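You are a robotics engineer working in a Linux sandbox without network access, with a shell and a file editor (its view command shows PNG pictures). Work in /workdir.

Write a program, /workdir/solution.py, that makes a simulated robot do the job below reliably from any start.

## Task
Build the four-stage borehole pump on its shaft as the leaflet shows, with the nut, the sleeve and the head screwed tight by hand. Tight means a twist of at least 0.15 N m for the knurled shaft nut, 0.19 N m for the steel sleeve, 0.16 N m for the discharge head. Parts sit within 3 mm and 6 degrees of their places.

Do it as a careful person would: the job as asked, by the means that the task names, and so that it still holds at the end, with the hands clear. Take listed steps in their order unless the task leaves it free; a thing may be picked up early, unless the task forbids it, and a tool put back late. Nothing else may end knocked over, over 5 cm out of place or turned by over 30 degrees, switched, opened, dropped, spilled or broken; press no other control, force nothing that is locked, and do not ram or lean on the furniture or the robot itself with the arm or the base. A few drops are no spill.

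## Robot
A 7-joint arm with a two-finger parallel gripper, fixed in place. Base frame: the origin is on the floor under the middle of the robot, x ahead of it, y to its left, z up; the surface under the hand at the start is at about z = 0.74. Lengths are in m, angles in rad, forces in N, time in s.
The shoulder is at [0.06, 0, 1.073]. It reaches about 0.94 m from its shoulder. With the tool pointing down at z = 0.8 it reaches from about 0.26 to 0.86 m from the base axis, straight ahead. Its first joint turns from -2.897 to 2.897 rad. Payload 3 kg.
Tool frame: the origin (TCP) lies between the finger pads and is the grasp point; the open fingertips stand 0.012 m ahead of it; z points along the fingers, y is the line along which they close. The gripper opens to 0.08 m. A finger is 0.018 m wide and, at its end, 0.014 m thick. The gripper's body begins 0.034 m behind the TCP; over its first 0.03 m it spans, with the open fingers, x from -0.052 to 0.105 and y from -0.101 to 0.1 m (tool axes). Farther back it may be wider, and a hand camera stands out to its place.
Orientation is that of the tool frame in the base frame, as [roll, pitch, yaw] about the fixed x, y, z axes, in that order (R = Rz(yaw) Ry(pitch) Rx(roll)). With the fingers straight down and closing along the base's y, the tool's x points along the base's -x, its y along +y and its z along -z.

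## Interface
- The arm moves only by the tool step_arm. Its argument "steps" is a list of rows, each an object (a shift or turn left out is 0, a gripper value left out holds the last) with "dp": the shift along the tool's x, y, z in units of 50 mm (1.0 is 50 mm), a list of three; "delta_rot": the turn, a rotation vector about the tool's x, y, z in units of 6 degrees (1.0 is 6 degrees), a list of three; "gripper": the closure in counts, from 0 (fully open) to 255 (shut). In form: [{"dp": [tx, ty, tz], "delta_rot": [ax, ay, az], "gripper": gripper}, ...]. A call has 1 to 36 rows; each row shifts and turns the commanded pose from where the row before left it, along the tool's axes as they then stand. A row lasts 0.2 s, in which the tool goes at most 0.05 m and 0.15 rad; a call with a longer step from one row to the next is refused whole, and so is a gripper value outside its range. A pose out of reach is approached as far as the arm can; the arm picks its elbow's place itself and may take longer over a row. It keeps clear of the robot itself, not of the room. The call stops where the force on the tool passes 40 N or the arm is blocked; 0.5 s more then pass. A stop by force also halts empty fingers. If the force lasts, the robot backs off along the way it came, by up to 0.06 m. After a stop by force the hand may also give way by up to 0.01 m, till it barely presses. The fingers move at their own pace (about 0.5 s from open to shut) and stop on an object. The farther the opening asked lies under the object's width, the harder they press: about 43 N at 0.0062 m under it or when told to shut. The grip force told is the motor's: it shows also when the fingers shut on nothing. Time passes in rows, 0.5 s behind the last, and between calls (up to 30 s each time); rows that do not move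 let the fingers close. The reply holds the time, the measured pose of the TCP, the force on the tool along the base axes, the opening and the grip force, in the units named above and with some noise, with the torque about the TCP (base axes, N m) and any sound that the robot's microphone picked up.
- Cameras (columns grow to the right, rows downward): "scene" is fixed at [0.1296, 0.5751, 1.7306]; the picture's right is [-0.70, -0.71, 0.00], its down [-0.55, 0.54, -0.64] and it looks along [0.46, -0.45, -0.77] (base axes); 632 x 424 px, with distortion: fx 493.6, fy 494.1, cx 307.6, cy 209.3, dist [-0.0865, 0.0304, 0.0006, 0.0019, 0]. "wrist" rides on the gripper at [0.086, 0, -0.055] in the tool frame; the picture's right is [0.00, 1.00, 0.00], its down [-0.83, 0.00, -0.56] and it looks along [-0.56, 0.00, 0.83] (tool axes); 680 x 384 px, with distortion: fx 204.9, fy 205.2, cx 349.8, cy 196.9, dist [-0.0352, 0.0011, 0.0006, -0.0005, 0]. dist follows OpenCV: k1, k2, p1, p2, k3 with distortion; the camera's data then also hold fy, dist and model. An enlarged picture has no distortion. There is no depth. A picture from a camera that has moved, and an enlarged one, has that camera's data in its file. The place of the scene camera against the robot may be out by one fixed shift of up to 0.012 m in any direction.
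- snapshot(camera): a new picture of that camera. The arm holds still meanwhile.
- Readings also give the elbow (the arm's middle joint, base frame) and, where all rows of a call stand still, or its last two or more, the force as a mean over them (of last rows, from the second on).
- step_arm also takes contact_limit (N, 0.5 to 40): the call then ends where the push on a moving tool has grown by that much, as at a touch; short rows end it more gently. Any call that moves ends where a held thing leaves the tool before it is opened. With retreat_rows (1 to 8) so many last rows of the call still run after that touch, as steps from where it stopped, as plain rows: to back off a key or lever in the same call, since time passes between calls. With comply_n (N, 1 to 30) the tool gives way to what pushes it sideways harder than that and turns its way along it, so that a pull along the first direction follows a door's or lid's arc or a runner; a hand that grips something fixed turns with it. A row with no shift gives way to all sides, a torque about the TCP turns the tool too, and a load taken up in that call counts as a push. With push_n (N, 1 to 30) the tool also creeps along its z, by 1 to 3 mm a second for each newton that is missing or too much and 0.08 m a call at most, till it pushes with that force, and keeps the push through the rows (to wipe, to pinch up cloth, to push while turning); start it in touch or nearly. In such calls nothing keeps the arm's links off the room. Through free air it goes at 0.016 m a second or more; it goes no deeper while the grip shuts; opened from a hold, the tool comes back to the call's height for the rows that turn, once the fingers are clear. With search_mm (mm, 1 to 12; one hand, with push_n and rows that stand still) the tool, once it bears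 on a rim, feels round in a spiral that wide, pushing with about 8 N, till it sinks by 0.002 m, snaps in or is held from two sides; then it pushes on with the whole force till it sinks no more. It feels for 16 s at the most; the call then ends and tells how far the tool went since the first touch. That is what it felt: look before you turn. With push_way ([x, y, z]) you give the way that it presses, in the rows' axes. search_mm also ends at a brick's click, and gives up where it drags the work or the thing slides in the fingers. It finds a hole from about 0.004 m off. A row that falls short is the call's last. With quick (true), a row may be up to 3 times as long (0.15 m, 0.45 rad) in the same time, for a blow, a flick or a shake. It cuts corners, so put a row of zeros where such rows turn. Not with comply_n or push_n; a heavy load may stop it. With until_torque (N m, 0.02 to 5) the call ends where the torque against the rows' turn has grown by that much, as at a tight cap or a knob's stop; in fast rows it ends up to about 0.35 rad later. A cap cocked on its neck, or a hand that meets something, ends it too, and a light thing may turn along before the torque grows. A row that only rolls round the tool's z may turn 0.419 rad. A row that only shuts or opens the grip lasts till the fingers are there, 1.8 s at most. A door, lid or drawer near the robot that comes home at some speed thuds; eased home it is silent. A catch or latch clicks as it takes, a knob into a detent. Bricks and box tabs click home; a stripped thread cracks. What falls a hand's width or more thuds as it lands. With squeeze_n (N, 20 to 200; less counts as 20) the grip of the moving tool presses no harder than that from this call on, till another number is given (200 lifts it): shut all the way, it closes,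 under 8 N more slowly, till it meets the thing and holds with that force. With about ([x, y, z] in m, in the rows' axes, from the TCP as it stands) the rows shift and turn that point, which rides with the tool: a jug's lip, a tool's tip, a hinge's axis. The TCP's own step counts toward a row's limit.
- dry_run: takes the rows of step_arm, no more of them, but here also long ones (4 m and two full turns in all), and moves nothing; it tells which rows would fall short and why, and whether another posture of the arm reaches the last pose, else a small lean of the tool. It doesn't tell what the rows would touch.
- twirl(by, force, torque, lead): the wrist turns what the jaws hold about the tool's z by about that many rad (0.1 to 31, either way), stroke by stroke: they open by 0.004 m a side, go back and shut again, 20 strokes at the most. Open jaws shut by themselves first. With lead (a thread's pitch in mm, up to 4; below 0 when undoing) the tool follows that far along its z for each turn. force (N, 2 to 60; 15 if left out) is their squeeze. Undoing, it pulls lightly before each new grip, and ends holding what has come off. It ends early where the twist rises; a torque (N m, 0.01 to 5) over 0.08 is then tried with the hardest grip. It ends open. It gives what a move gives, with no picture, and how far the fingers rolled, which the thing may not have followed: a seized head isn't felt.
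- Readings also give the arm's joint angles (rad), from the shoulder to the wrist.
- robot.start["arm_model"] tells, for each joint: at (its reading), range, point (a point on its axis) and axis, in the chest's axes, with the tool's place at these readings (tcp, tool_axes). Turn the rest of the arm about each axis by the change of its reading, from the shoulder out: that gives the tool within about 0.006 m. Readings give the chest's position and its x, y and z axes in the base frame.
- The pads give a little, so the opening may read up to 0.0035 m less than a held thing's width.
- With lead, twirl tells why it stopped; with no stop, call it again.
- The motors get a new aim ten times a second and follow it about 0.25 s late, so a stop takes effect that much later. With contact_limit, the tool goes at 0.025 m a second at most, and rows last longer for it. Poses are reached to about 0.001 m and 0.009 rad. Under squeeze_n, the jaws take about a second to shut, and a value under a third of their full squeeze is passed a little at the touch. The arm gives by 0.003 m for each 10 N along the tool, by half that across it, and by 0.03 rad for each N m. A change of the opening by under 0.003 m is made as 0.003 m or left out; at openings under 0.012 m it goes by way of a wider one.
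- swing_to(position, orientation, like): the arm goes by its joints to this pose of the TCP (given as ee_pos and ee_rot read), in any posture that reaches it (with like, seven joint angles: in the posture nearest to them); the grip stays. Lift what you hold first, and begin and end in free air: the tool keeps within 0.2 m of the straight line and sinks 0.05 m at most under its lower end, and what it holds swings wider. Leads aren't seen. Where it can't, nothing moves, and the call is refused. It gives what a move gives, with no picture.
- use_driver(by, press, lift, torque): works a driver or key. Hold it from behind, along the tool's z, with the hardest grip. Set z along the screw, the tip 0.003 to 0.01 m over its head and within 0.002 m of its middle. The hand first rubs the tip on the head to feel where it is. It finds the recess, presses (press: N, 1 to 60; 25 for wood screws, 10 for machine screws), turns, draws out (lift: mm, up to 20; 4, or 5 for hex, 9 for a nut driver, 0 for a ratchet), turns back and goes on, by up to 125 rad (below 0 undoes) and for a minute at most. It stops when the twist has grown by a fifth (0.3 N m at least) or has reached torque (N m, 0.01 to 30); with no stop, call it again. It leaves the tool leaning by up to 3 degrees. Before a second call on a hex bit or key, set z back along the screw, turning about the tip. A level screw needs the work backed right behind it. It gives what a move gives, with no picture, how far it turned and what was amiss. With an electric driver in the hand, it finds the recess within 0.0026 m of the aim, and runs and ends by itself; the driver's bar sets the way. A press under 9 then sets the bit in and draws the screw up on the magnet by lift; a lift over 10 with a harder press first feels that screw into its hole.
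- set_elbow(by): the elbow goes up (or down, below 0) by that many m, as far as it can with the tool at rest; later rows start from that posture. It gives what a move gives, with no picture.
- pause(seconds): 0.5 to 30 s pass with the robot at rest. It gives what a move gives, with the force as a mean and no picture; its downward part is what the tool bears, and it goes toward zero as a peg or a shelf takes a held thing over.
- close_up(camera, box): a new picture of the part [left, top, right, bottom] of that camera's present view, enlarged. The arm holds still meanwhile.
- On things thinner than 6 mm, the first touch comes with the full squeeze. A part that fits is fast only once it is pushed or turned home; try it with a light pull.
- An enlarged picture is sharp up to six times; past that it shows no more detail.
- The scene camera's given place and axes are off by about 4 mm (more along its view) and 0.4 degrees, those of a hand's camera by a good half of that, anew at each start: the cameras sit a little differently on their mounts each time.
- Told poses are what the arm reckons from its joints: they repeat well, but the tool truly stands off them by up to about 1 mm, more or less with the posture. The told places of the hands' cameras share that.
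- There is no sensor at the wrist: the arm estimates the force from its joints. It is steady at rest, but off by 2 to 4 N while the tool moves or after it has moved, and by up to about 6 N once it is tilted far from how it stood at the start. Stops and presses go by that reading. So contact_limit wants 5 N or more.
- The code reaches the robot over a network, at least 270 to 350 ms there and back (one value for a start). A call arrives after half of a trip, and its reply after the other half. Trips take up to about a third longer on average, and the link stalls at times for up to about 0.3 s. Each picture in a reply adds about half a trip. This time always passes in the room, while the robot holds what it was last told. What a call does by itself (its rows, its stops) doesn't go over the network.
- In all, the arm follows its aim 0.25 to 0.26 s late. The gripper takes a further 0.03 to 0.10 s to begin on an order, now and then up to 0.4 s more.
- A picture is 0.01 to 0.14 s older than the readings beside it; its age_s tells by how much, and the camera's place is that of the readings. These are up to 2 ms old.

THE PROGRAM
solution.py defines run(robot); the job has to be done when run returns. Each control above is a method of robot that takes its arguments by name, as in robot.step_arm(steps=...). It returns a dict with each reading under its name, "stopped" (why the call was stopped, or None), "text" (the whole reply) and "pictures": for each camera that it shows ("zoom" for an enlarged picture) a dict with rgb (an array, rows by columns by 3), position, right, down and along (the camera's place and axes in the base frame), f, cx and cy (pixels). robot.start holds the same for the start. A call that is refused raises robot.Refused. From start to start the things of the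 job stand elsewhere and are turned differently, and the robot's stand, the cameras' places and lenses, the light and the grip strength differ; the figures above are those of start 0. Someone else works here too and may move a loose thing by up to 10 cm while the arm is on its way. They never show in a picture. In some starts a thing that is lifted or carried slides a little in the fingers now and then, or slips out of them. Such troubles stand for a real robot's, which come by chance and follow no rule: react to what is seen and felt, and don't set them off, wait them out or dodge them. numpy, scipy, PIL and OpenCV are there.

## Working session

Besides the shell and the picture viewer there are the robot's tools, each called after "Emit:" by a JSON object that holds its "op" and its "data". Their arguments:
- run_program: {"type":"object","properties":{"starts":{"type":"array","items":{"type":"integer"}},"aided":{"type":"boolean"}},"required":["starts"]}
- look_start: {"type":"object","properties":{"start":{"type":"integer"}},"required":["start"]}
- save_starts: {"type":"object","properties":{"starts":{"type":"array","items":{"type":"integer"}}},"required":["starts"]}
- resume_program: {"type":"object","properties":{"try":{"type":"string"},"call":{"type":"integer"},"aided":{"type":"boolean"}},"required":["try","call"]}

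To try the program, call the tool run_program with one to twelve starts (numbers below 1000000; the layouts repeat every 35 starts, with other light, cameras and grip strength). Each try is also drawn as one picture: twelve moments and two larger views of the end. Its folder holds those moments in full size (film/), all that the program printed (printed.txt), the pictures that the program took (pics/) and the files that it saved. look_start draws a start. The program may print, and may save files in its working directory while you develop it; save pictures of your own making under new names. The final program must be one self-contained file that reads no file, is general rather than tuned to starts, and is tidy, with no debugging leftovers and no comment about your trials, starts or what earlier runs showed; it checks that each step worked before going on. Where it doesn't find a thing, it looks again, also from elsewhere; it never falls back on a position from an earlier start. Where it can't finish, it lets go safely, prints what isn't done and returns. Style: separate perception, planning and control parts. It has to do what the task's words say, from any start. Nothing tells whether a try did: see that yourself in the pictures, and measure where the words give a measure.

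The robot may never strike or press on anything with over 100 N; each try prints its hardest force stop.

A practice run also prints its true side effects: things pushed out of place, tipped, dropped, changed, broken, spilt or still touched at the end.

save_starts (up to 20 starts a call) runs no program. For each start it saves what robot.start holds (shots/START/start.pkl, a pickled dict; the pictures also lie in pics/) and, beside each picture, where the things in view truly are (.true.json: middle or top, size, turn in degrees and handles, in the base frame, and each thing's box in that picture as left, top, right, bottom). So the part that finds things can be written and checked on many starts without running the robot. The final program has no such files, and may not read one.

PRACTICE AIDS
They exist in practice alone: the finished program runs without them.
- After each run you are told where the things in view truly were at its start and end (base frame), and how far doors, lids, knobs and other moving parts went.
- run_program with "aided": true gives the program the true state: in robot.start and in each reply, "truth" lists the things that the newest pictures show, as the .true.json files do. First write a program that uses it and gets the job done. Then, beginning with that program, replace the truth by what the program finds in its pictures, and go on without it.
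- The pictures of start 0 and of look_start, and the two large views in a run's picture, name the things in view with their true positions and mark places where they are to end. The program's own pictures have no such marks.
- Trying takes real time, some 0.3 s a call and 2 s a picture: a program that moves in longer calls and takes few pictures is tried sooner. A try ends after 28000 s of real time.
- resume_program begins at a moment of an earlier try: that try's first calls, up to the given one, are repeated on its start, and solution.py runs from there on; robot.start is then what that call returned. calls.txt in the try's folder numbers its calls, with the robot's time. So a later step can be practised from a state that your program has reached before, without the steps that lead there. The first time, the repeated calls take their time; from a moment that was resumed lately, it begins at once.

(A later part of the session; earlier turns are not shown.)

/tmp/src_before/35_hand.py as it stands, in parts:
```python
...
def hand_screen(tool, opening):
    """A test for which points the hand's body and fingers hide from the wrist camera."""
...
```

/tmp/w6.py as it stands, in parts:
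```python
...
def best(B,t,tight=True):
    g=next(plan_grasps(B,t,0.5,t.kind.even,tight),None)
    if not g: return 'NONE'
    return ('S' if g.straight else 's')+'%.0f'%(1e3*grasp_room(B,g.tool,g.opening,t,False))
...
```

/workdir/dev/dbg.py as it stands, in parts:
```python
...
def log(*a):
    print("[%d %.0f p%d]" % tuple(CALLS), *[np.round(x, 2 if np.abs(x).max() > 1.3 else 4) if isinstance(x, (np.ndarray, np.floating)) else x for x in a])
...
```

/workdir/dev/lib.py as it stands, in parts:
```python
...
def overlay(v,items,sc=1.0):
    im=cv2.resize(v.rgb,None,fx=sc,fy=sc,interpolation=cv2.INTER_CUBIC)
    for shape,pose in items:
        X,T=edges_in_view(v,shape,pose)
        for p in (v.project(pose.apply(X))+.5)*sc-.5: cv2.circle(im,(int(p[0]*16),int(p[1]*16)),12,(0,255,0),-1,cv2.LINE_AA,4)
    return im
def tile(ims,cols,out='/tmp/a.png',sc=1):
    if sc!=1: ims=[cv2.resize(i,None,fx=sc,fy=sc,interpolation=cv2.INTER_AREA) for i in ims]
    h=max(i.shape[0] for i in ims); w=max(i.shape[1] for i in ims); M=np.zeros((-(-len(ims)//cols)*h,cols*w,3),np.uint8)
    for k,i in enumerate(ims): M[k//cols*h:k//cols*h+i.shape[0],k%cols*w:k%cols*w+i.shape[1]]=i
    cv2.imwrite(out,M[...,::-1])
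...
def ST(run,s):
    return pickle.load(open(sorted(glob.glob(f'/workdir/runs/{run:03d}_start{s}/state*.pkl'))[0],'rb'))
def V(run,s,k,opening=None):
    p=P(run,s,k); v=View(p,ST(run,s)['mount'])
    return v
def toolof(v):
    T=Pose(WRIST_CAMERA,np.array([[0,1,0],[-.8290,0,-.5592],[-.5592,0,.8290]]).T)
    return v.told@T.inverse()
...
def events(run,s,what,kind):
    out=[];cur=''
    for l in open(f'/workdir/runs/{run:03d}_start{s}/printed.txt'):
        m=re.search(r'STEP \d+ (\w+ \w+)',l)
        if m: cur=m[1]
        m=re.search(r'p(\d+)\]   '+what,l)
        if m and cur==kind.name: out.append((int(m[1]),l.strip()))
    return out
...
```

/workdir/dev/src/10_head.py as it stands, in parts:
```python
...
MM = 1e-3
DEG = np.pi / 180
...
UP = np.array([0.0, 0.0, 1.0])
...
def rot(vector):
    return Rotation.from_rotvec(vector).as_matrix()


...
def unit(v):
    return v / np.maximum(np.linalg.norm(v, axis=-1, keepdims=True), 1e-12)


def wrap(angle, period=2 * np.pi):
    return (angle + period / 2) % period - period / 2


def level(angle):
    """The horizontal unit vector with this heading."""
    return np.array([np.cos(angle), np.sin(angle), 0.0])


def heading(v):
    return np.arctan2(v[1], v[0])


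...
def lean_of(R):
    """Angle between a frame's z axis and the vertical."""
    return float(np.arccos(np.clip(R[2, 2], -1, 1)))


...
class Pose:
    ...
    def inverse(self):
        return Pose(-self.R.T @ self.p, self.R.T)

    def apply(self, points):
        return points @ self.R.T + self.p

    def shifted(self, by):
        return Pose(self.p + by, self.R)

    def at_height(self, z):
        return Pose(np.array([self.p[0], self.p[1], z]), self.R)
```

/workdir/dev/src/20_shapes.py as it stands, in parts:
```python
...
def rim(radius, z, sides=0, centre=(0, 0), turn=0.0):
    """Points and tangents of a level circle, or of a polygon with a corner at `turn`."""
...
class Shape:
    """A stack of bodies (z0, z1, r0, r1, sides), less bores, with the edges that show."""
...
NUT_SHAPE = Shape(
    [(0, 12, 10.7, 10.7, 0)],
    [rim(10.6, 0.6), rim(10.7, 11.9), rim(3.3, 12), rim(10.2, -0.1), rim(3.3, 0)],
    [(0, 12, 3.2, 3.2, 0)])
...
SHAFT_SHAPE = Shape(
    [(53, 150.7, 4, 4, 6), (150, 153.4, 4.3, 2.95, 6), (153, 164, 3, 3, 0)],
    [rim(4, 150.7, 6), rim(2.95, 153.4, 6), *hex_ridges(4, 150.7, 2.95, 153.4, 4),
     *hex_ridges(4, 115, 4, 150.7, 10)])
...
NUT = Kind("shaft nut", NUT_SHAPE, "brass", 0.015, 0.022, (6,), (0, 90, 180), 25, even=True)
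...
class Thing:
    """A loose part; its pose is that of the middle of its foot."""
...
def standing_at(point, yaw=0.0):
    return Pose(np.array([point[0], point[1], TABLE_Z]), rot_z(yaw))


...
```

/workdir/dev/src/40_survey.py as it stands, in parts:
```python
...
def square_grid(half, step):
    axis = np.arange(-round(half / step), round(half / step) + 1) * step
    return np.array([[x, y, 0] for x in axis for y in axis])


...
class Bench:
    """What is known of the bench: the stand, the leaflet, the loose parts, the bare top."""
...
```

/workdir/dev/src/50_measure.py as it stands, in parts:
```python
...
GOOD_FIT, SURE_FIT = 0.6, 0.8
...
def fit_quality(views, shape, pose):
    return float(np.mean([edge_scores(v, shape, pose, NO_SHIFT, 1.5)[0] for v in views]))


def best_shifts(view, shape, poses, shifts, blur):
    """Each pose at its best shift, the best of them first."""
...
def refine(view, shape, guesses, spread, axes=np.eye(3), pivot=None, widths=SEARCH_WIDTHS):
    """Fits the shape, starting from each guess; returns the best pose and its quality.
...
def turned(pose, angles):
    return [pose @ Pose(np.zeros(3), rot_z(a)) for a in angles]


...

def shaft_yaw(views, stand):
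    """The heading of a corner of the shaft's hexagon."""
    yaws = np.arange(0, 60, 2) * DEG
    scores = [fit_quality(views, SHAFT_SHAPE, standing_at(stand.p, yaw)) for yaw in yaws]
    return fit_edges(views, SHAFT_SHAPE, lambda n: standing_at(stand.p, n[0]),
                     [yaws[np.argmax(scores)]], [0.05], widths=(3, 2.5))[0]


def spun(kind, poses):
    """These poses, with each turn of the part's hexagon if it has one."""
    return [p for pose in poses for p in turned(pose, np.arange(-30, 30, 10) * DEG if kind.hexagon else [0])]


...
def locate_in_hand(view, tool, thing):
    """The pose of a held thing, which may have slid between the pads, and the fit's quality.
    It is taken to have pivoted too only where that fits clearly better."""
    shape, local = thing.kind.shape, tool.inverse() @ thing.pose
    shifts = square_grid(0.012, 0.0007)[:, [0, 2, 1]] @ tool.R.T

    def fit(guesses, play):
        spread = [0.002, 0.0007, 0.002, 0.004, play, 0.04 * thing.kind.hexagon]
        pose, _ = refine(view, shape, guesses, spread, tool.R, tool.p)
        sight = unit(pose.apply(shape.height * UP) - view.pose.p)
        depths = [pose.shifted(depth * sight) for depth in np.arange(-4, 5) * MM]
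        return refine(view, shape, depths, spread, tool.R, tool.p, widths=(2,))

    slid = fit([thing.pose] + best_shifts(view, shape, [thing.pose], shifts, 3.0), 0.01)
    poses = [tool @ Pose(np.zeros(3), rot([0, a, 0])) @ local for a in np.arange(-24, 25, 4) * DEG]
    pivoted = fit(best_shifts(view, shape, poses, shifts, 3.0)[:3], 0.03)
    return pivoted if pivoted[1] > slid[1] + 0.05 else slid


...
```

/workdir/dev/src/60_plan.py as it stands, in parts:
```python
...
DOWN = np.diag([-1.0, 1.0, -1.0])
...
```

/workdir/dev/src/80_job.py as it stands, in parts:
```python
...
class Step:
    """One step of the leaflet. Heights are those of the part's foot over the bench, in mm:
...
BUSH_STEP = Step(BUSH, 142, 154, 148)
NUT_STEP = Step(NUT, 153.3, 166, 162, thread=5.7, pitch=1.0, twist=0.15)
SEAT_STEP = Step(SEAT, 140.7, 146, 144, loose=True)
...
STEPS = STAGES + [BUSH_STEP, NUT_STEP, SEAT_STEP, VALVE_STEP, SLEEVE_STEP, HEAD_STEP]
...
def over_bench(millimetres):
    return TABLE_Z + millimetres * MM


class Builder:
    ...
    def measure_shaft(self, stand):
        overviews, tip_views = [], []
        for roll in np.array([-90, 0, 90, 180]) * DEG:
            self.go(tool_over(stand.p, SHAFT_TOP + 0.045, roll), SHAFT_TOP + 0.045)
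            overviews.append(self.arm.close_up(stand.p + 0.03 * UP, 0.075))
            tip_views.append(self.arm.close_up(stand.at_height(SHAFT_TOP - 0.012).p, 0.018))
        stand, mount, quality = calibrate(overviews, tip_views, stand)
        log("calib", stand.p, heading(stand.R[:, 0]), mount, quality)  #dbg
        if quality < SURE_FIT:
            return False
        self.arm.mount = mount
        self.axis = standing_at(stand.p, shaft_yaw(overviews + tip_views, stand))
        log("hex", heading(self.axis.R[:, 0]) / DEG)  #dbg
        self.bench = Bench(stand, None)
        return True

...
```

View /tmp/a.png

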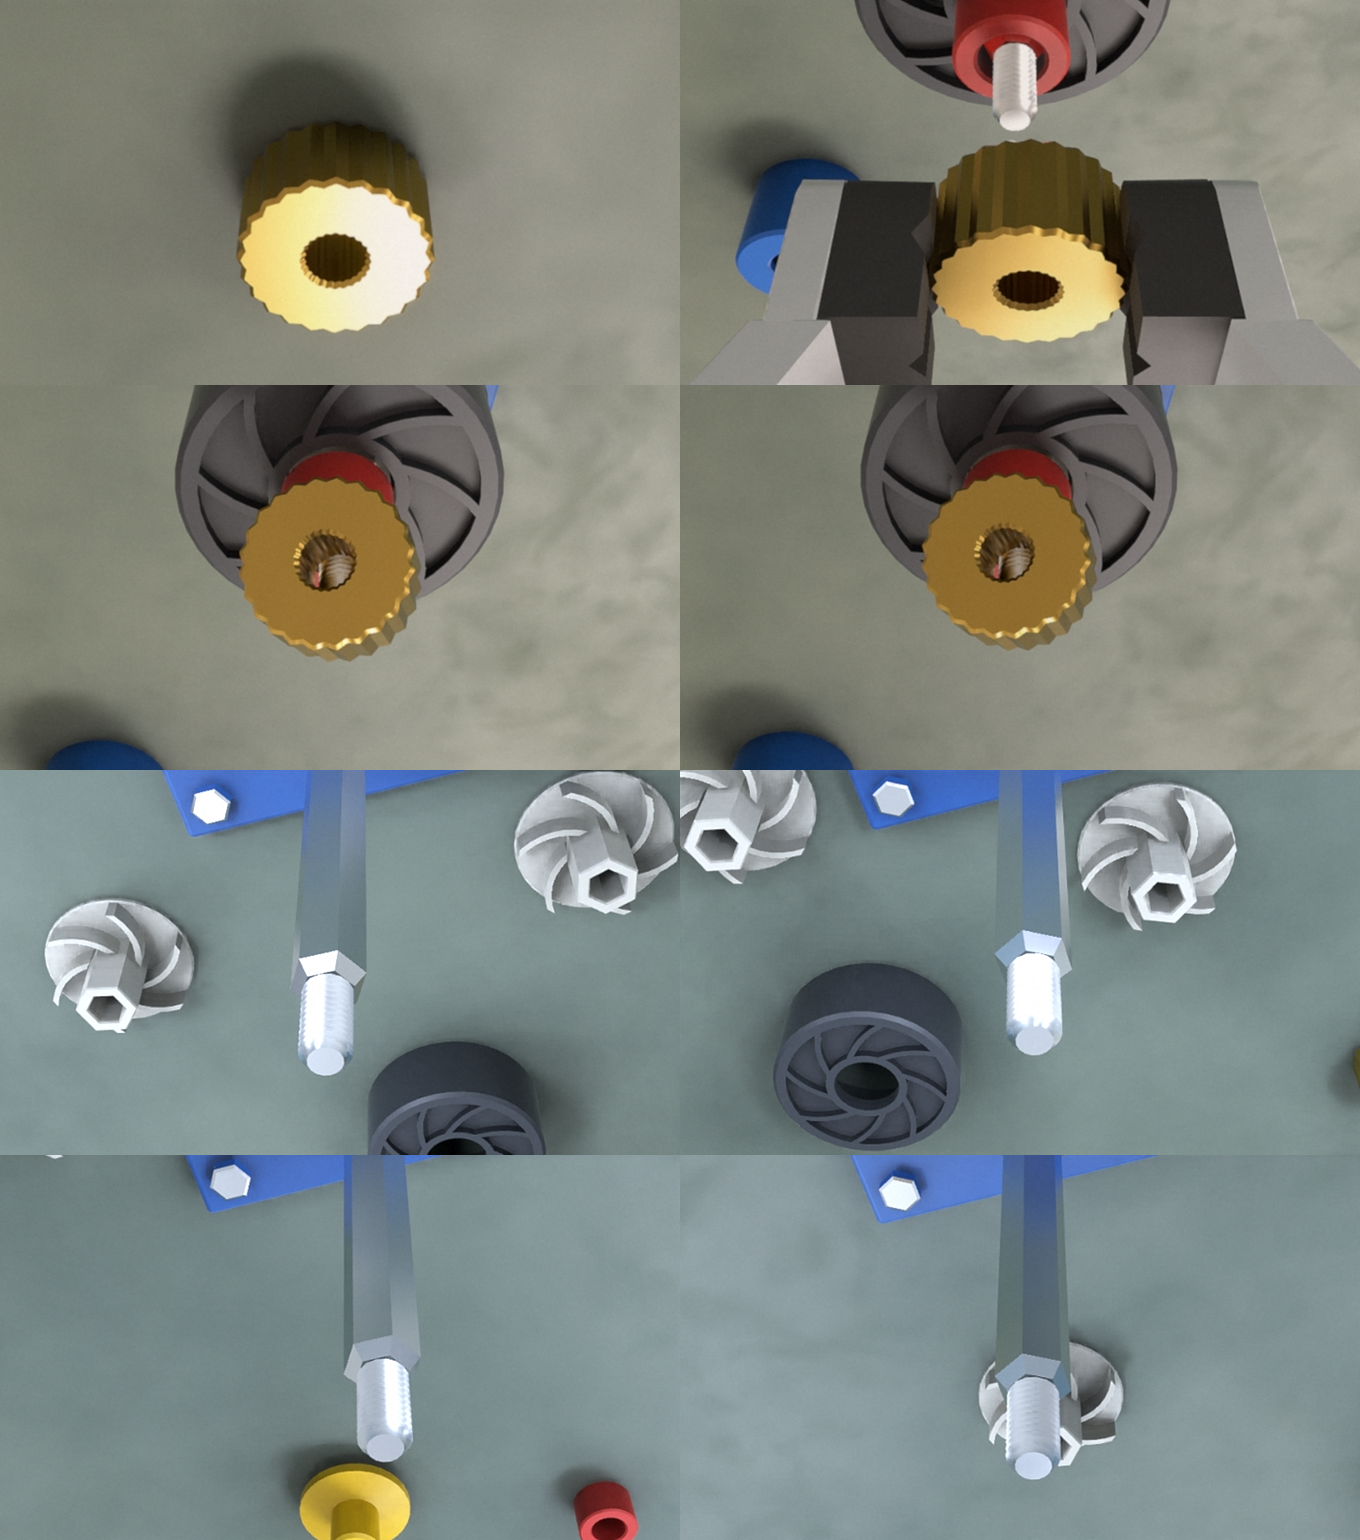

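```bash
cd /workdir; grep -h "calib\|] hex" runs/0{26,32,33,34,35,36}_*/printed.txt | awk '/calib/{gsub(/[\[\]]/," ");y=$8} /hex/{h=$NF; d=(h-y*57.296); d=d-30*int((d+3000+15)/30)+3000; printf "%.1f ", d}'; echo; cat > /tmp/x2.py <<'E'
exec(open('/workdir/dev/lib.py').read())
for run,s in [(38,48),(38,36),(38,54),(38,39),(38,40)]:
    st=ST(run,s); stand=Pose(*st['stand'])
    vs=[V(run,s,k) for k in range(5,13)]
    yaws=np.arange(0,60,3)*DEG+heading(stand.R[:,0])
    for name,sub in (('over',vs[0::2]),('tip',vs[1::2])):
        print(s,name,np.array([fit_quality(sub,SHAFT_SHAPE,standing_at(stand.p,y)) for y in yaws]).round(2))
    if s==48:
        ims=[overlay(v,[(SHAFT_SHAPE,standing_at(stand.p,y))],2)[200:700,450:900] for y in (0.009,49.55*DEG) for v in vs[1::2]]
        tile(ims,4,sc=.8)
E
python3 /tmp/x2.py
```

```text
1.0 -3.3 0.3 0.5 0.7 -0.3 0.2 -0.3 -0.2 -0.1 -0.1 -0.1 -0.9 -2.2 -0.0 -0.8 0.1 0.4 0.6 -0.3 -1.2 -0.5 -0.7 1.0 -0.4 -0.5 -4.1 -1.0 3.7 
48 over [0.58 0.6  0.57 0.52 0.49 0.47 0.4  0.4  0.4  0.38 0.4  0.4  0.39 0.42 0.49 0.57 0.62 0.63 0.64 0.6 ]
48 tip [0.31 0.34 0.34 0.3  0.29 0.29 0.24 0.23 0.24 0.27 0.28 0.27 0.26 0.25 0.25 0.3  0.31 0.3  0.28 0.27]
36 over [0.   0.   0.   0.   0.   0.   0.   0.   0.   0.   0.04 0.04 0.04 0.   0.   0.   0.   0.   0.   0.  ]
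36 tip [0.62 0.64 0.6  0.56 0.51 0.47 0.43 0.42 0.41 0.4  0.39 0.38 0.39 0.41 0.41 0.43 0.46 0.53 0.57 0.63]
54 over [0.78 0.75 0.68 0.6  0.57 0.54 0.53 0.53 0.52 0.47 0.47 0.47 0.47 0.5  0.52 0.56 0.63 0.69 0.75 0.78]
54 tip [0.63 0.57 0.52 0.47 0.44 0.42 0.41 0.38 0.37 0.37 0.37 0.39 0.42 0.43 0.44 0.5  0.55 0.61 0.66 0.67]
39 over [0. 0. 0. 0. 0. 0. 0. 0. 0. 0. 0. 0. 0. 0. 0. 0. 0. 0. 0. 0.]
39 tip [0.74 0.71 0.63 0.59 0.53 0.48 0.46 0.43 0.4  0.38 0.37 0.39 0.41 0.44 0.46 0.5  0.54 0.6  0.67 0.75]
40 over [0.87 0.86 0.72 0.56 0.5  0.5  0.47 0.44 0.42 0.41 0.4  0.41 0.42 0.43 0.45 0.46 0.58 0.66 0.77 0.84]
40 tip [0.8  0.75 0.65 0.58 0.54 0.52 0.5  0.5  0.48 0.48 0.48 0.49 0.5  0.48 0.48 0.5  0.53 0.61 0.7  0.78]
```

View /tmp/a.png

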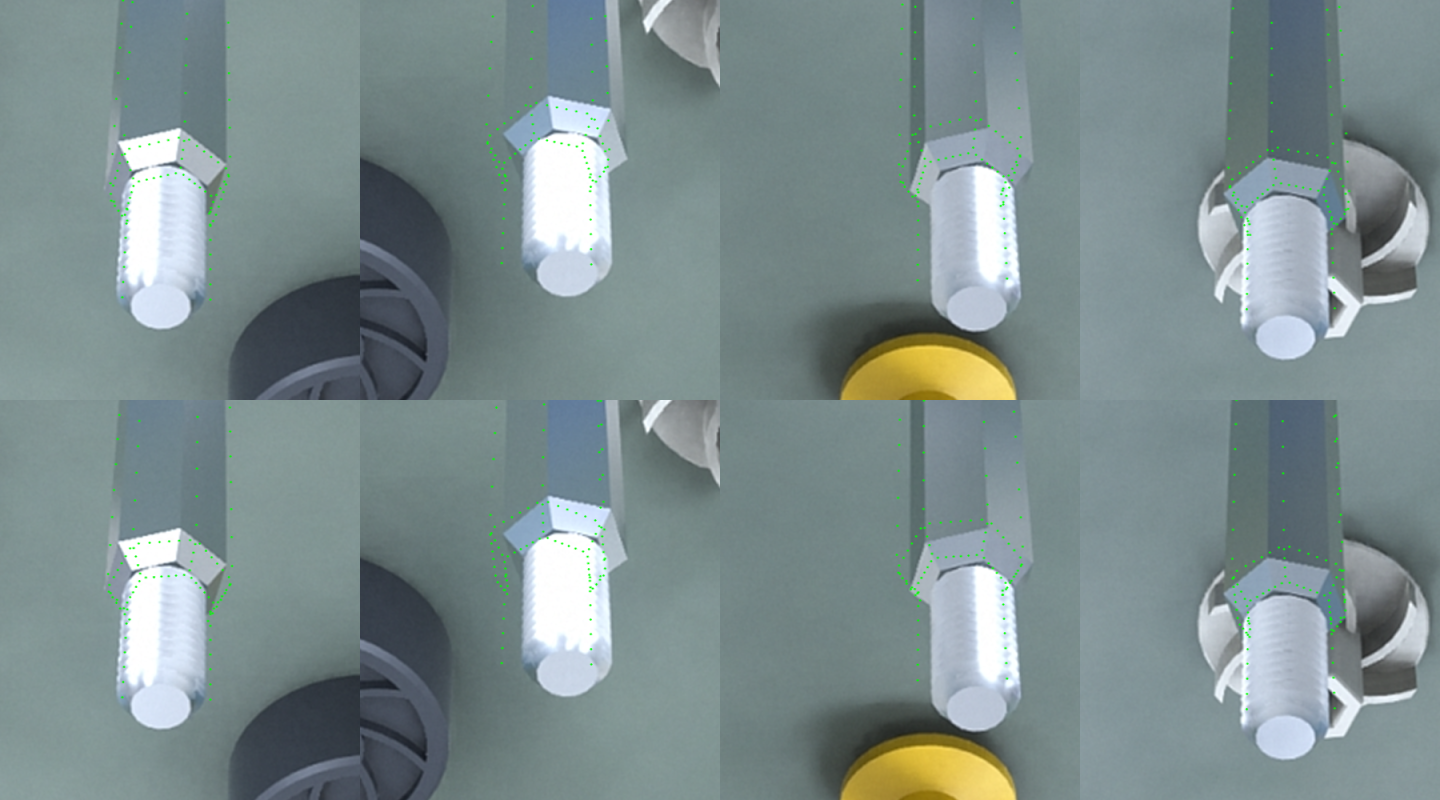

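```bash
cd /workdir; cat > /tmp/x3.py <<'E'
import re,glob,numpy as np,collections
D=collections.defaultdict(list)
for f in sorted(glob.glob('/workdir/runs/03[2-8]_*/printed.txt')):
    cur='';straight=None;first=False
    for l in open(f):
        m=re.search(r'STEP \d+ (\w+ \w+)',l)
        if m: cur=m[1]
        if '  grasp' in l: straight='True' in l; first=True
        m=re.search(r'p(\d+)\]   in hand \[(.*?)\] \[(.*?)\] (\S+)',l)
        if m and straight and first:
            first=False
            D[cur].append((f.split('/')[3],int(m[1]),np.array(m[2].split(),float),np.array(m[3].split(),float),float(m[4])))
for k,v in D.items():
    A=np.array([x[2] for x in v]); small=np.abs(A[:,[0,2]]).max(1)<1.6
    print(k,len(v),'mean',A[small].mean(0).round(2),'sd',A[small].std(0).round(2))
    for x in v:
        if np.abs(x[2][[0,2]]).max()>=1.6: print('    ',x[0],x[1],x[2].round(1),x[3].round(0)[1],x[4])
E
python3 /tmp/x3.py
```

```text
stage impeller 169 mean [ 0.05 -0.07 -0.16] sd [0.51 0.84 0.39]
     032_start1 21 [ 0.1 -0.8  4.1] 3.0 0.89
     032_start1 35 [-2.3 -0.3  1.2] -1.0 0.8
     032_start1 58 [-2.4  0.1  1.2] -1.0 0.84
     032_start3 21 [-0.6 -0.6  3.1] 11.0 0.83
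     032_start3 28 [-0.2 -1.1  8.2] 11.0 0.79
     032_start3 56 [-1.1 -0.4  3.3] 11.0 0.85
     032_start3 63 [-0.1 -0.9  3. ] 11.0 0.84
     032_start3 70 [ 0.4 -1.1  3.1] 11.0 0.84
     032_start3 77 [ 0.4 -1.4  7.6] 9.0 0.81
     032_start3 84 [ 0.5 -1.6  2.8] 11.0 0.85
     032_start3 91 [ 0.2 -1.4  8.3] 11.0 0.79
     032_start5 32 [-1.4 -0.8  4.9] 0.0 0.92
     033_start7 68 [-0.3 -0.1  3.6] -0.0 0.85
     034_start7 45 [-0.6 -0.   1.7] -0.0 0.89
     036_start0 29 [0.  0.5 4.4] -0.0 0.81
     036_start19 37 [0.3 1.  6.1] -0.0 0.82
     036_start2 21 [-0.  -1.7  3.7] 8.0 0.81
     036_start2 45 [-1.5 -1.6  2.3] 7.0 0.83
     038_start46 21 [0.5 1.  2. ] -0.0 0.85
     038_start48 115 [0.5 1.3 5.2] -1.0 0.87
     038_start49 60 [-0.1 -0.6  3.3] -0.0 0.85
     038_start50 37 [ 0.4 -0.3  3.9] -0.0 0.8
diffuser bowl 148 mean [-0.39 -0.23  0.38] sd [0.46 0.83 0.36]
     033_start8 33 [0.  1.2 2.4] -1.0 0.84
     034_start11 25 [-2.   0.3  1. ] -1.0 0.84
     035_start11 35 [-0.5 -0.2  1.7] -0.0 0.88
     035_start11 43 [-0.9 -0.4  2.6] -0.0 0.85
     035_start11 63 [0.  0.4 2.9] -0.0 0.86
     035_start11 74 [0.5 0.3 2.2] 0.0 0.87
     036_start14 61 [0.  0.5 2.5] 0.0 0.88
     036_start14 80 [0.6 0.2 2.5] 0.0 0.86
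     036_start19 25 [0.7 1.6 3.1] 3.0 0.89
     036_start19 41 [-0.8  0.4  2.6] -0.0 0.84
     036_start2 59 [-0.9 -0.5  2.4] 0.0 0.85
     038_start42 41 [-0.1 -1.2  2.6] -1.0 0.85
shaft bush 34 mean [-0.21  0.11  0.08] sd [0.61 0.72 0.62]
     038_start36 57 [-1.7 -1.4  0.6] -0.0 0.96
shaft nut 34 mean [-0.84 -0.1   0.65] sd [0.53 0.95 0.37]
     032_start3 131 [-2.3 -1.1  1.7] -1.0 0.93
     033_start6 57 [-2.  -0.7  0.8] -0.0 0.91
     033_start7 80 [-2.3 -0.7  0.8] -0.0 0.93
     033_start8 57 [-2.   1.1  1.7] -0.0 0.9
     035_start12 63 [-2.5 -0.6  1.6] -0.0 0.92
     035_start17 63 [-1.2  1.2  1.7] -0.0 0.93
     036_start19 63 [-1.7 -1.2  1.8] -0.0 0.95
     038_start38 60 [-2.2 -0.7  1.5] -0.0 0.93
     038_start39 74 [-3.   1.3  2. ] 0.0 0.89
     038_start46 67 [-2.   0.9  1.9] -0.0 0.9
     038_start49 75 [-1.7 -1.2  1.2] -0.0 0.87
     038_start54 63 [-2.   0.8  0.9] -0.0 0.93
valve seat 31 mean [-0.37  0.    0.31] sd [0.48 0.8  0.4 ]
check valve 33 mean [-0.2  -0.04  0.42] sd [0.44 0.79 0.37]
     032_start4 71 [1.2 0.9 2.8] 2.0 0.93
steel sleeve 54 mean [-0.32 -0.24  0.25] sd [0.51 0.62 0.31]
     034_start13 123 [-1.6  0.6  0.8] -0.0 0.95
     036_start18 87 [1.2 1.  5.6] 1.0 0.99
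discharge head 52 mean [-0.19 -0.17  0.58] sd [0.43 0.89 0.42]
     032_start3 235 [-0.6 -0.9  5.3] 1.0 0.94
```

```bash
cd /workdir; cat > /tmp/x4.py <<'E'
exec(open('/workdir/dev/lib.py').read())
from multiprocessing import Pool
def calviews(run,s):
    txt=open(f'/workdir/runs/{run:03d}_start{s}/printed.txt').read()
    k=int(re.findall(r'p(\d+)\] calib',txt)[-1])
    return [V(run,s,j) for j in range(k-7,k+1)]
ALL=[(int(d.split('/')[3][:3]),int(d.split('start')[1])) for d in sorted(glob.glob('/workdir/runs/03[4-8]_start*')) if glob.glob(d+'/state*.pkl')]
def job(a):
    run,s=a; st=ST(run,s); stand=Pose(*st['stand']); vs=calviews(run,s)
    y0=heading(stand.R[:,0]); best=None
    for y in (y0,y0+30*DEG):
        ps=[refine(v,SHAFT_SHAPE,best_shifts(v,SHAFT_SHAPE,[standing_at(stand.p,y)],square_grid(.003,.0002),2)[:1],[.001,.001,0,0,0,.1],widths=(4,3,2.5)) for v in vs[1::2]]
        q=np.mean([p[1] for p in ps])
        if best is None or q>best[0]: best=(q,y,ps)
    q,y,ps=best
    sh=np.array([p[0].p-stand.p for p in ps])/MM; m=sh.mean(0)
    cam=np.mean([(d-m)@v.told.R for d,v in zip(sh,vs[1::2])],0)
    return f"{run} {s} q{q:.2f} base{m[:2].round(2)} cam{cam.round(2)} yaw{np.array([wrap(heading(p[0].R[:,0])-y)/DEG for p in ps]).round(1)}"
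if __name__=='__main__':
    with Pool(4) as p:
        for r in p.map(job,ALL): print(r)
E
nproc; time python3 /tmp/x4.py; grep -h -A14 "STEP 9 " runs/03[4-8]_*/printed.txt | grep "foot at" | awk '{printf "%.1f ", $NF}'
```

```text
2
34 11 q0.76 base[0.11 0.2 ] cam[0.02 0.15 0.1 ] yaw[ 0.1  0.7 -0.3  0.1]
34 12 q0.81 base[ 0.07 -0.03] cam[0.06 0.16 0.11] yaw[-0.1 -0.   0.2  0.1]
34 13 q0.79 base[-0.32 -0.07] cam[-0.05  0.13  0.09] yaw[-0.  -0.2  0.5  0.2]
34 14 q0.81 base[0.06 0.03] cam[-0.    0.11  0.07] yaw[-0.3  0.   0.1 -0.2]
34 7 q0.83 base[ 0.3  -0.13] cam[0.05 0.49 0.33] yaw[-0.2  0.1 -0.2 -0.2]
34 9 q0.83 base[0.26 0.  ] cam[0.04 0.3  0.21] yaw[ 0.1 -0.2 -0.4  0.2]
35 11 q0.75 base[0.08 0.1 ] cam[-0.07  0.13  0.09] yaw[-0.1  0.4 -0.2  0.1]
35 12 q0.80 base[0.03 0.04] cam[-0.04  0.14  0.09] yaw[-0.1 -0.1  0.2  0.1]
35 14 q0.81 base[0.01 0.08] cam[-0.01  0.18  0.12] yaw[-0.2 -0.  -0.1 -0.2]
35 15 q0.83 base[0.16 0.05] cam[0.01 0.13 0.08] yaw[-0.1  0.1 -0.4 -0.1]
35 16 q0.79 base[ 0.13 -0.01] cam[0.05 0.15 0.1 ] yaw[-0.2  0.1 -0.  -0.1]
35 17 q0.81 base[ 0.04 -0.17] cam[-0.04  0.09  0.06] yaw[-0.1  0.2 -0.  -0.1]
36 0 q0.80 base[ 0.04 -0.1 ] cam[-0.06  0.19  0.13] yaw[-0.2  0.1  0.2  0.1]
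36 12 q0.81 base[ 0.06 -0.03] cam[0.03 0.11 0.07] yaw[-0.1 -0.1 -0.   0.1]
36 14 q0.82 base[0.01 0.03] cam[0.01 0.15 0.11] yaw[-0.2  0.   0.  -0.2]
36 18 q0.78 base[0.16 0.05] cam[0.23 0.08 0.05] yaw[-0.1  0.2 -1.1 -0.2]
36 19 q0.84 base[-0.06  0.05] cam[0.09 0.15 0.1 ] yaw[-0.5  0.2  0.  -0. ]
36 2 q0.80 base[ 0.16 -0.25] cam[-0.07  0.07  0.05] yaw[-0.2 -0.4  0.1 -0.1]
38 36 q0.77 base[0.07 0.37] cam[-0.01  0.27  0.18] yaw[ 0.2  0.2 -0.2 -0.1]
38 38 q0.81 base[ 0.2  -0.05] cam[ 0.18 -0.04 -0.03] yaw[ 0.1 -0.  -0.2 -0.1]
38 39 q0.79 base[-0.04  0.1 ] cam[0.03 0.15 0.1 ] yaw[-0.2  0.8 -0.2 -0.7]
38 40 q0.86 base[0.2  0.11] cam[0.01 0.25 0.17] yaw[ 0.2 -0.1 -0.1 -0.1]
38 42 q0.81 base[0.15 0.04] cam[-0.    0.18  0.12] yaw[-0.1  0.1 -0.4 -0.2]
38 44 q0.83 base[-0.17 -0.09] cam[0.08 0.18 0.12] yaw[-0.5 -0.1  0.2  0.1]
38 46 q0.75 base[ 0.08 -0.13] cam[-0.02  0.07  0.05] yaw[-0.5 -0.1  0.1  0.2]
38 47 q0.79 base[-0.04 -0.2 ] cam[0.18 0.1  0.07] yaw[-0.1  0.   0.1 -1. ]
38 48 q0.78 base[-0.42  0.98] cam[0.36 0.16 0.11] yaw[-0.4  1.1  0.8 -0.9]
38 49 q0.79 base[ 0.02 -0.06] cam[0.11 0.18 0.12] yaw[-0.1 -0.1  0.4  0.4]
38 50 q0.83 base[-0.07 -0.07] cam[-0.04  0.17  0.12] yaw[-0.3 -0.1  0.4  0.1]
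38 54 q0.82 base[-0.04  0.11] cam[0.25 0.11 0.08] yaw[-0.5  1.   0.5 -0.1]
159.0 158.3 158.7 158.8 158.9 
real	0m5.962s
user	0m9.976s
sys	0m1.550s
```

```bash
cd /workdir; cat > /tmp/x5.py <<'E'
import re,glob,numpy as np,collections
D=collections.defaultdict(list); T=collections.Counter()
for f in sorted(glob.glob('/workdir/runs/03[4-8]_*/printed.txt')):
    if '038_start48' in f: continue
    cur=''
    for l in open(f):
        m=re.search(r'STEP (\d+) (\w+ \w+)',l)
        if m: cur=m[2]+(m[1] if int(m[1])<8 else '')
        m=re.search(r'foot at (\S+)',l)
        if m: D[cur].append((round(float(m[1])),f.split('/')[3][1:].replace('_start',':')))
        m=re.match(r'Step \d+: (.*)',l)
        if m: T[m[1]]+=1
for k,v in D.items():
    c=collections.Counter(x[0] for x in v); med=np.median([x[0] for x in v])
    print(k,sorted(c.items()),[x for x in v if abs(x[0]-med)>2.5])
for k,v in T.most_common(): print(v,k)
E
python3 /tmp/x5.py
```

```text
stage impeller0 [(110, 1), (111, 5), (112, 18), (113, 5)] []
diffuser bowl1 [(111, 1), (112, 5), (113, 13), (114, 8), (115, 1)] []
stage impeller2 [(108, 1), (111, 1), (112, 19), (113, 6), (114, 2)] [(108, '36:0')]
diffuser bowl3 [(111, 2), (112, 4), (113, 8), (114, 12), (115, 4)] [(111, '35:11'), (111, '36:0')]
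stage impeller4 [(106, 1), (107, 1), (111, 7), (112, 13), (113, 6), (148, 2), (150, 2)] [(106, '36:19'), (148, '36:2'), (150, '36:2'), (150, '36:2'), (148, '36:2'), (107, '38:50')]
diffuser bowl5 [(110, 1), (111, 4), (112, 1), (113, 13), (114, 7), (115, 2)] [(110, '36:19')]
stage impeller6 [(119, 1), (120, 23), (121, 2), (124, 1)] [(124, '38:49')]
diffuser bowl7 [(118, 7), (119, 18), (120, 2)] []
shaft bush [(141, 1), (142, 22), (143, 3)] []
shaft nut [(157, 1), (158, 10), (159, 13), (160, 1), (162, 1)] [(162, '38:39')]
valve seat [(140, 4), (141, 20)] []
check valve [(172, 5), (173, 20), (174, 1)] []
steel sleeve [(49, 21), (50, 22), (56, 2)] [(56, '35:15'), (56, '36:0')]
discharge head [(178, 2), (179, 15), (180, 2), (183, 9), (184, 14)] [(179, '34:13'), (180, '34:7'), (179, '34:9'), (179, '35:11'), (179, '35:12'), (179, '35:12'), (179, '35:12'), (179, '35:17'), (179, '35:17'), (178, '36:0'), (179, '36:12'), (178, '36:18'), (179, '38:38'), (180, '38:40'), (179, '38:42'), (179, '38:44'), (179, '38:46'), (179, '38:47'), (179, '38:54')]
13 there is no way to grasp the shaft bush.
12 there is no way to grasp the stage impeller.
12 there is no way to grasp the discharge head.
10 the diffuser bowl is stuck where the fingers cannot reach it.
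6 the stage impeller is no longer where it was.
6 the diffuser bowl slipped in the fingers.
6 the steel sleeve slipped in the fingers.
4 the discharge head slipped in the fingers.
4 the diffuser bowl is no longer where it was.
4 the stage impeller slipped in the fingers.
2 the check valve is not in its place.
2 the check valve sits askew in the fingers.
2 the valve seat slipped in the fingers.
2 the arm did not get where it was sent.
2 the diffuser bowl is not in its place.
2 the stage impeller sits askew in the fingers.
1 the shaft nut slipped in the fingers.
1 the fingers missed the steel sleeve.
1 the steel sleeve sits askew in the fingers.
1 the fingers missed the stage impeller.
1 the stage impeller does not go onto the pump.
1 the shaft bush is no longer where it was.
1 the shaft nut is not in its place.
1 the check valve slipped in the fingers.
```

```bash
cd /workdir; cat > /tmp/x6.py <<'E'
exec(open('/workdir/dev/lib.py').read())
import dataclasses
ALL=[(int(d.split('/')[3][:3]),int(d.split('start')[1])) for d in sorted(glob.glob('/workdir/runs/03[3-8]_start*')) if glob.glob(d+'/state*.pkl')]
cases=[]
for run,s in ALL:
    ev=events(run,s,'in hand',NUT); g=events(run,s,'grasp',NUT)
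    if len(g)!=1 or not ev or 'True' not in g[0][1]: continue
    k,l=ev[0]; d=np.array(re.findall(r'in hand \[(.*?)\]',l)[0].split(),float)*MM
    v=V(run,s,k); tool=toolof(v); v.screen=hand_screen(tool,.021)
    th=Thing(NUT,tool@Pose(np.array([0,0,NUT.grip_height]),DOWN))
    pose,q=locate_in_hand(v,tool,th)
    th=Thing(NUT,Pose(pose.p-tool.R@d,th.pose.R))
    cases.append((run,s,v,tool,th))
def trial(shape,name):
    K=dataclasses.replace(NUT,shape=shape); R=[]
    for run,s,v,tool,th in cases:
        pose,q=locate_in_hand(v,tool,Thing(K,th.pose)); R.append([*((pose.p-th.pose.p)@tool.R/MM),q])
    R=np.array(R); print(name,len(R),R.mean(0).round(2),R.std(0).round(2),R[:,0].min().round(1),R[:,0].max().round(1))
trial(NUT_SHAPE,'old')
for r,rb,bore in [(10.55,10.45,3.3),(10.45,10.4,3.3),(10.55,10.45,3.6),(10.55,10.55,3.0),(10.4,10.55,3.3)]:
    trial(Shape([(0,12,r,r,0)],[rim(rb,.6),rim(r,11.9),rim(bore,12),rim(10.2,-.1),rim(3.3,0)],[(0,12,3.2,3.2,0)]),(r,rb,bore))
E
time python3 /tmp/x6.py
```

```text
old 22 [-1.47 -0.31  1.01  0.91] [1.12 0.83 0.78 0.02] -5.3 0.5
(10.55, 10.45, 3.3) 22 [-0.9  -0.31  0.62  0.88] [1.06 0.82 0.8  0.03] -3.6 0.9
(10.45, 10.4, 3.3) 22 [-0.76 -0.3   0.53  0.86] [1.36 0.81 0.98 0.03] -3.8 1.6
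(10.55, 10.45, 3.6) 22 [-0.21 -0.34 -0.09  0.82] [1.39 0.89 0.89 0.04] -3.4 2.3
(10.55, 10.55, 3.0) 22 [-0.72 -0.3   0.36  0.87] [1.25 0.86 0.87 0.03] -4.5 1.0
(10.4, 10.55, 3.3) 22 [-0.99 -0.28  0.64  0.85] [1.03 0.81 0.74 0.04] -3.1 0.9
real	1m14.685s
user	1m7.439s
sys	0m14.384s
```

```bash
cd /workdir; cat > /tmp/e1.py <<'E'
exec(open('dev/sub.py').read())
sub('dev/src/50_measure.py',
(('def shaft_yaw(views, stand):','def spun(kind, poses):'),
'''def locate_shaft(views, stand):
    """The shaft's axis, from close views all round its tip, and the quality of the fit.
    The pose's x axis points to a corner of the shaft's hexagon."""
    poses, shifts = turned(stand, np.arange(0, 60, 4) * DEG), square_grid(0.003, 0.0002)
    fits = [refine(view, SHAFT_SHAPE, best_shifts(view, SHAFT_SHAPE, poses, shifts, 2.0)[:3],
                   [0.001, 0.001, 0, 0, 0, 0.1], widths=(4, 3, 2.5)) for view in views]
    corner = np.mean([quality * np.exp(6j * heading(pose.R[:, 0])) for pose, quality in fits])
    return standing_at(np.mean([pose.p for pose, _ in fits], axis=0), np.angle(corner) / 6), abs(corner)


'''),
('''    return pivoted if pivoted[1] > slid[1] + 0.05 else slid
''','''    return pivoted if pivoted[1] > slid[1] + 0.05 else (steadied(view, tool, thing, slid[0]), slid[1])


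def steadied(view, tool, thing, pose):
    """One picture tells a thing's distance poorly, the more so the smaller it is. This moves a
    held thing's fitted pose along the line of sight, towards where its weight would take it."""
    shape = thing.kind.shape
    sight, across = unit(pose.apply(shape.height * UP) - view.pose.p), unit(np.cross(tool.R[:, 1], UP))
    miss = np.clip(((pose @ thing.pose.inverse()).apply(tool.p) - tool.p) @ across, -0.005, 0.005)
    slant = sight @ across
    return pose.shifted(-sight * miss * slant / (slant ** 2 + (shape.radius / 0.03) ** 2))
'''))
sub('dev/src/20_shapes.py',
('''    [(0, 12, 10.7, 10.7, 0)],
    [rim(10.6, 0.6), rim(10.7, 11.9),''','''    [(0, 12, 10.6, 10.6, 0)],
    [rim(10.5, 0.6), rim(10.6, 11.9),'''))
sub('dev/src/80_job.py',
('''        log("calib", stand.p, heading(stand.R[:, 0]), mount, quality)  #dbg
        if quality < SURE_FIT:
            return False
        self.arm.mount = mount
        self.axis = standing_at(stand.p, shaft_yaw(overviews + tip_views, stand))
        log("hex", heading(self.axis.R[:, 0]) / DEG)  #dbg
        self.bench = Bench(stand, None)
''','''        axis, tip_quality = locate_shaft(tip_views, stand)
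        log("calib", stand.p, heading(stand.R[:, 0]), mount, quality)  #dbg
        log("hex", (axis.p - stand.p) / MM, tip_quality, heading(axis.R[:, 0]) / DEG)  #dbg
        if quality < SURE_FIT or tip_quality < 0.45:
            return False
        self.arm.mount, self.axis, self.bench = mount, axis, Bench(stand, None)
'''),
('Step(NUT, 153.3, 166, 162,','Step(NUT, 153.3, 166, 161.5,'))
E
python3 /tmp/e1.py; cat > /tmp/x7.py <<'E'
exec(open('/tmp/x4.py').read().split('def job')[0])
import time
for run,s in [(33,1),(33,6),(33,8),(32,1),(32,3),(32,4),(32,5)]+ALL:
    st=ST(run,s); stand=Pose(*st['stand']); vs=calviews(run,s); t=time.time()
    a,q=locate_shaft(vs[1::2],stand)
    print(run,s,((a.p-stand.p)/MM)[:2].round(1),round(wrap(heading(a.R[:,0])-heading(stand.R[:,0]),30*DEG)/DEG,1),round(q,2),end=' | ')
print(time.time()-t)
E
python3 /tmp/x7.py; sed -i '/^for r,rb/,$d' /tmp/x6.py; sed -i 's/pose,q=locate_in_hand(v,tool,th)$/_s=steadied; steadied=lambda a,b,c,d:d; pose,q=locate_in_hand(v,tool,Thing(dataclasses.replace(NUT,shape=Shape([(0,12,10.7,10.7,0)],[rim(10.6,.6),rim(10.7,11.9),rim(3.3,12),rim(10.2,-.1),rim(3.3,0)],[(0,12,3.2,3.2,0)])),th.pose)); steadied=_s/' /tmp/x6.py; python3 /tmp/x6.py
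```

```text
Traceback (most recent call last):
  File "/tmp/e1.py", line 2, in <module>
    sub('dev/src/50_measure.py',
    ~~~^^^^^^^^^^^^^^^^^^^^^^^^^
  File "<string>", line 2, in sub
FileNotFoundError: [Errno 2] No such file or directory: '/workdir/dev/src/dev/src/50_measure.py'
Traceback (most recent call last):
  File "/tmp/x7.py", line 5, in <module>
    a,q=locate_shaft(vs[1::2],stand)
        ^^^^^^^^^^^^
NameError: name 'locate_shaft' is not defined. Did you mean: 'locate_stand'?
Traceback (most recent call last):
  File "/tmp/x6.py", line 11, in <module>
    _s=steadied; steadied=lambda a,b,c,d:d; pose,q=locate_in_hand(v,tool,Thing(dataclasses.replace(NUT,shape=Shape([(0,12,10.7,10.7,0)],[rim(10.6,.6),rim(10.7,11.9),rim(3.3,12),rim(10.2,-.1),rim(3.3,0)],[(0,12,3.2,3.2,0)])),th.pose)); steadied=_s
       ^^^^^^^^
NameError: name 'steadied' is not defined
```

```bash
cd /workdir; cat dev/sub.py; sed -i "s#sub('dev/src/#sub('#" /tmp/e1.py; sed -i "s/^(('def shaft_yaw(views, stand):','def spun(kind, poses):'),/((('def shaft_yaw(views, stand):','def spun(kind, poses):'),/" /tmp/e1.py; sed -i "s/^((('def shaft_yaw/(('def shaft_yaw/" /tmp/e1.py; python3 /tmp/e1.py; grep -n -A12 "^def locate_shaft" dev/src/50_measure.py; python3 /tmp/x7.py; python3 /tmp/x6.py
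```

```text
def sub(f,*pairs):
    f='/workdir/dev/src/'+f; s=open(f).read()
    for a,b in pairs:
        if isinstance(a,tuple):
            i=s.index(a[0]); j=s.index(a[1],i) if a[1] else len(s); s=s[:i]+b+s[j:]
        else:
            assert a in s,a
            s=s.replace(a,b)
    open(f,'w').write(s)
73:def locate_shaft(views, stand):
74-    """The shaft's axis, from close views all round its tip, and the quality of the fit.
75-    The pose's x axis points to a corner of the shaft's hexagon."""
76-    poses, shifts = turned(stand, np.arange(0, 60, 4) * DEG), square_grid(0.003, 0.0002)
77-    fits = [refine(view, SHAFT_SHAPE, best_shifts(view, SHAFT_SHAPE, poses, shifts, 2.0)[:3],
78-                   [0.001, 0.001, 0, 0, 0, 0.1], widths=(4, 3, 2.5)) for view in views]
79-    corner = np.mean([quality * np.exp(6j * heading(pose.R[:, 0])) for pose, quality in fits])
80-    return standing_at(np.mean([pose.p for pose, _ in fits], axis=0), np.angle(corner) / 6), abs(corner)
81-
82-
83-def spun(kind, poses):
84-    """These poses, with each turn of the part's hexagon if it has one."""
85-    return [p for pose in poses for p in turned(pose, np.arange(-30, 30, 10) * DEG if kind.hexagon else [0])]
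33 1 [-0.  -0.1] -0.3 0.79 | 33 6 [ 0.1 -0.2] 0.0 0.83 | 33 8 [-0.1 -0. ] 0.2 0.78 | 32 1 [-0.  -0.1] -0.3 0.78 | 32 3 [0.1 0. ] -0.2 0.83 | 32 4 [0.2 0.2] 0.3 0.78 | 32 5 [0.4 0.2] 0.1 0.84 | 34 11 [0.1 0.2] 0.1 0.76 | 34 12 [ 0.1 -0. ] -0.1 0.81 | 34 13 [-0.3 -0.1] 0.0 0.79 | 34 14 [0.1 0. ] -0.0 0.81 | 34 7 [ 0.3 -0.1] 0.0 0.83 | 34 9 [0.3 0. ] -0.0 0.83 | 35 11 [0.1 0.1] 0.0 0.76 | 35 12 [0. 0.] 0.1 0.8 | 35 14 [0.  0.1] -0.1 0.81 | 35 15 [0.2 0.1] -0.0 0.83 | 35 16 [ 0.1 -0. ] -0.1 0.8 | 35 17 [ 0.  -0.2] -0.1 0.82 | 36 0 [ 0.  -0.1] -0.1 0.8 | 36 12 [ 0.1 -0. ] -0.1 0.81 | 36 14 [0. 0.] -0.0 0.82 | 36 18 [0.2 0.1] -0.1 0.78 | 36 19 [-0.1  0. ] -0.2 0.84 | 36 2 [ 0.2 -0.2] -0.2 0.8 | 38 36 [0.1 0.4] -0.0 0.78 | 38 38 [ 0.2 -0.1] -0.1 0.81 | 38 39 [-0.   0.1] 0.0 0.79 | 38 40 [0.2 0.1] -0.1 0.86 | 38 42 [0.2 0. ] -0.0 0.82 | 38 44 [-0.2 -0.1] -0.2 0.83 | 38 46 [ 0.1 -0.1] -0.3 0.76 | 38 47 [-0.  -0.2] -0.3 0.79 | 38 48 [-0.4  1. ] 0.2 0.78 | 38 49 [ 0.  -0.1] 0.1 0.79 | 38 50 [-0.1 -0.1] -0.1 0.83 | 38 54 [-0.   0.1] 0.2 0.82 | 0.9510562419891357
old 22 [-0.21 -0.32  0.16  0.89] [0.15 0.82 0.31 0.02] -0.6 0.1
```

```bash
cd /workdir; cat > /tmp/x8.py <<'E'
exec(open('/workdir/dev/lib.py').read())
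import time
def locate_lodged(view, kind, axis, lowest, highest):
    shape=kind.shape
    middle=axis.at_height(lowest+shape.height/2).p
    leans=[(0,0)]+[(lean,yaw) for lean in (14,28) for yaw in range(0,360,45)]
    poses=[Pose(middle,rot(lean*DEG*level(yaw*DEG)))@Pose(-shape.height/2*UP) for lean,yaw in leans]
    heights=np.arange(0,highest-lowest,0.002)[:,None]*UP
    shifts=(heights[:,None]+square_grid(0.009,0.001)).reshape(-1,3)
    g=best_shifts(view,shape,poses,shifts,3.5)[:4]
    return refine(view,shape,spun(kind,g),[.002,.002,.002,.15,.15,.1*kind.hexagon])
def onpump(run,s):
    out={};cur=None
    for l in open(f'/workdir/runs/{run:03d}_start{s}/printed.txt'):
        m=re.search(r'STEP (\d+)',l)
        if m: cur=int(m[1])
        m=re.search(r'p(\d+)\]   on pump',l)
        if m and cur not in out or m and cur==9: out[cur]=int(m[1])
    return out
if __name__=='__main__':
    ims=[]
    ax=Pose(*ST(38,39)['axis'])
    for k in (75,76,77,78):
        v=V(38,39,k); t=time.time(); p,q=locate_lodged(v,NUT,ax,over_bench(153),over_bench(168)); print(((p.p-ax.p)/MM).round(1),lean_of(p.R)/DEG,q,time.time()-t); ims.append(overlay(v,[(NUT_SHAPE,p)]))
    tile(ims,2)
    for run,s in [(38,50),(38,40),(38,46)]:
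        ax=Pose(*ST(run,s)['axis']); o=onpump(run,s)
        for k in range(0,13):
            if k not in o: continue
            st=STEPS[k+1]; v=V(run,s,o[k])
            p,q=locate_lodged(v,st.kind,ax,over_bench(max(st.home,min(st.gate-12,147))),over_bench(max(st.gate,166)+2))
            print(k+1,st.kind.name.split()[-1],round(q,2),end=' | ')
        print()
E
python3 /tmp/x8.py
```

```text
[  2.    0.8 156.7] 32.536493485865826 0.675955882590211 0.8585166931152344
[  5.9  -2.9 158.3] 13.716461053605782 0.6970625135752778 0.8230223655700684
[  1.9   1.5 156.2] 29.87323120488484 0.6973892023779077 0.82846999168396
[  1.7   2.3 155. ] 31.82326264224246 0.7137850782246266 0.8183925151824951
1 bowl 0.17 | 2 impeller 0.25 | 3 bowl 0.24 | 4 impeller 0.28 | 5 bowl 0.41 | 6 impeller 0.45 | 7 bowl 0.36 | 8 bush 0.49 | 9 nut 0.51 | 10 seat 0.41 | 11 valve 0.53 | 12 sleeve 0.49 | 13 head 0.86 | 
1 bowl 0.25 | 2 impeller 0.3 | 3 bowl 0.28 | 4 impeller 0.28 | 5 bowl 0.36 | 6 impeller 0.43 | 7 bowl 0.34 | 8 bush 0.54 | 9 nut 0.53 | 10 seat 0.46 | 11 valve 0.59 | 12 sleeve 0.49 | 13 head 0.77 | 
1 bowl 0.23 | 2 impeller 0.37 | 3 bowl 0.3 | 4 impeller 0.37 | 5 bowl 0.32 | 6 impeller 0.43 | 7 bowl 0.3 | 8 bush 0.6 | 9 nut 0.52 | 10 seat 0.37 | 11 valve 0.52 | 12 sleeve 0.49 | 13 head 0.8 | 
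```

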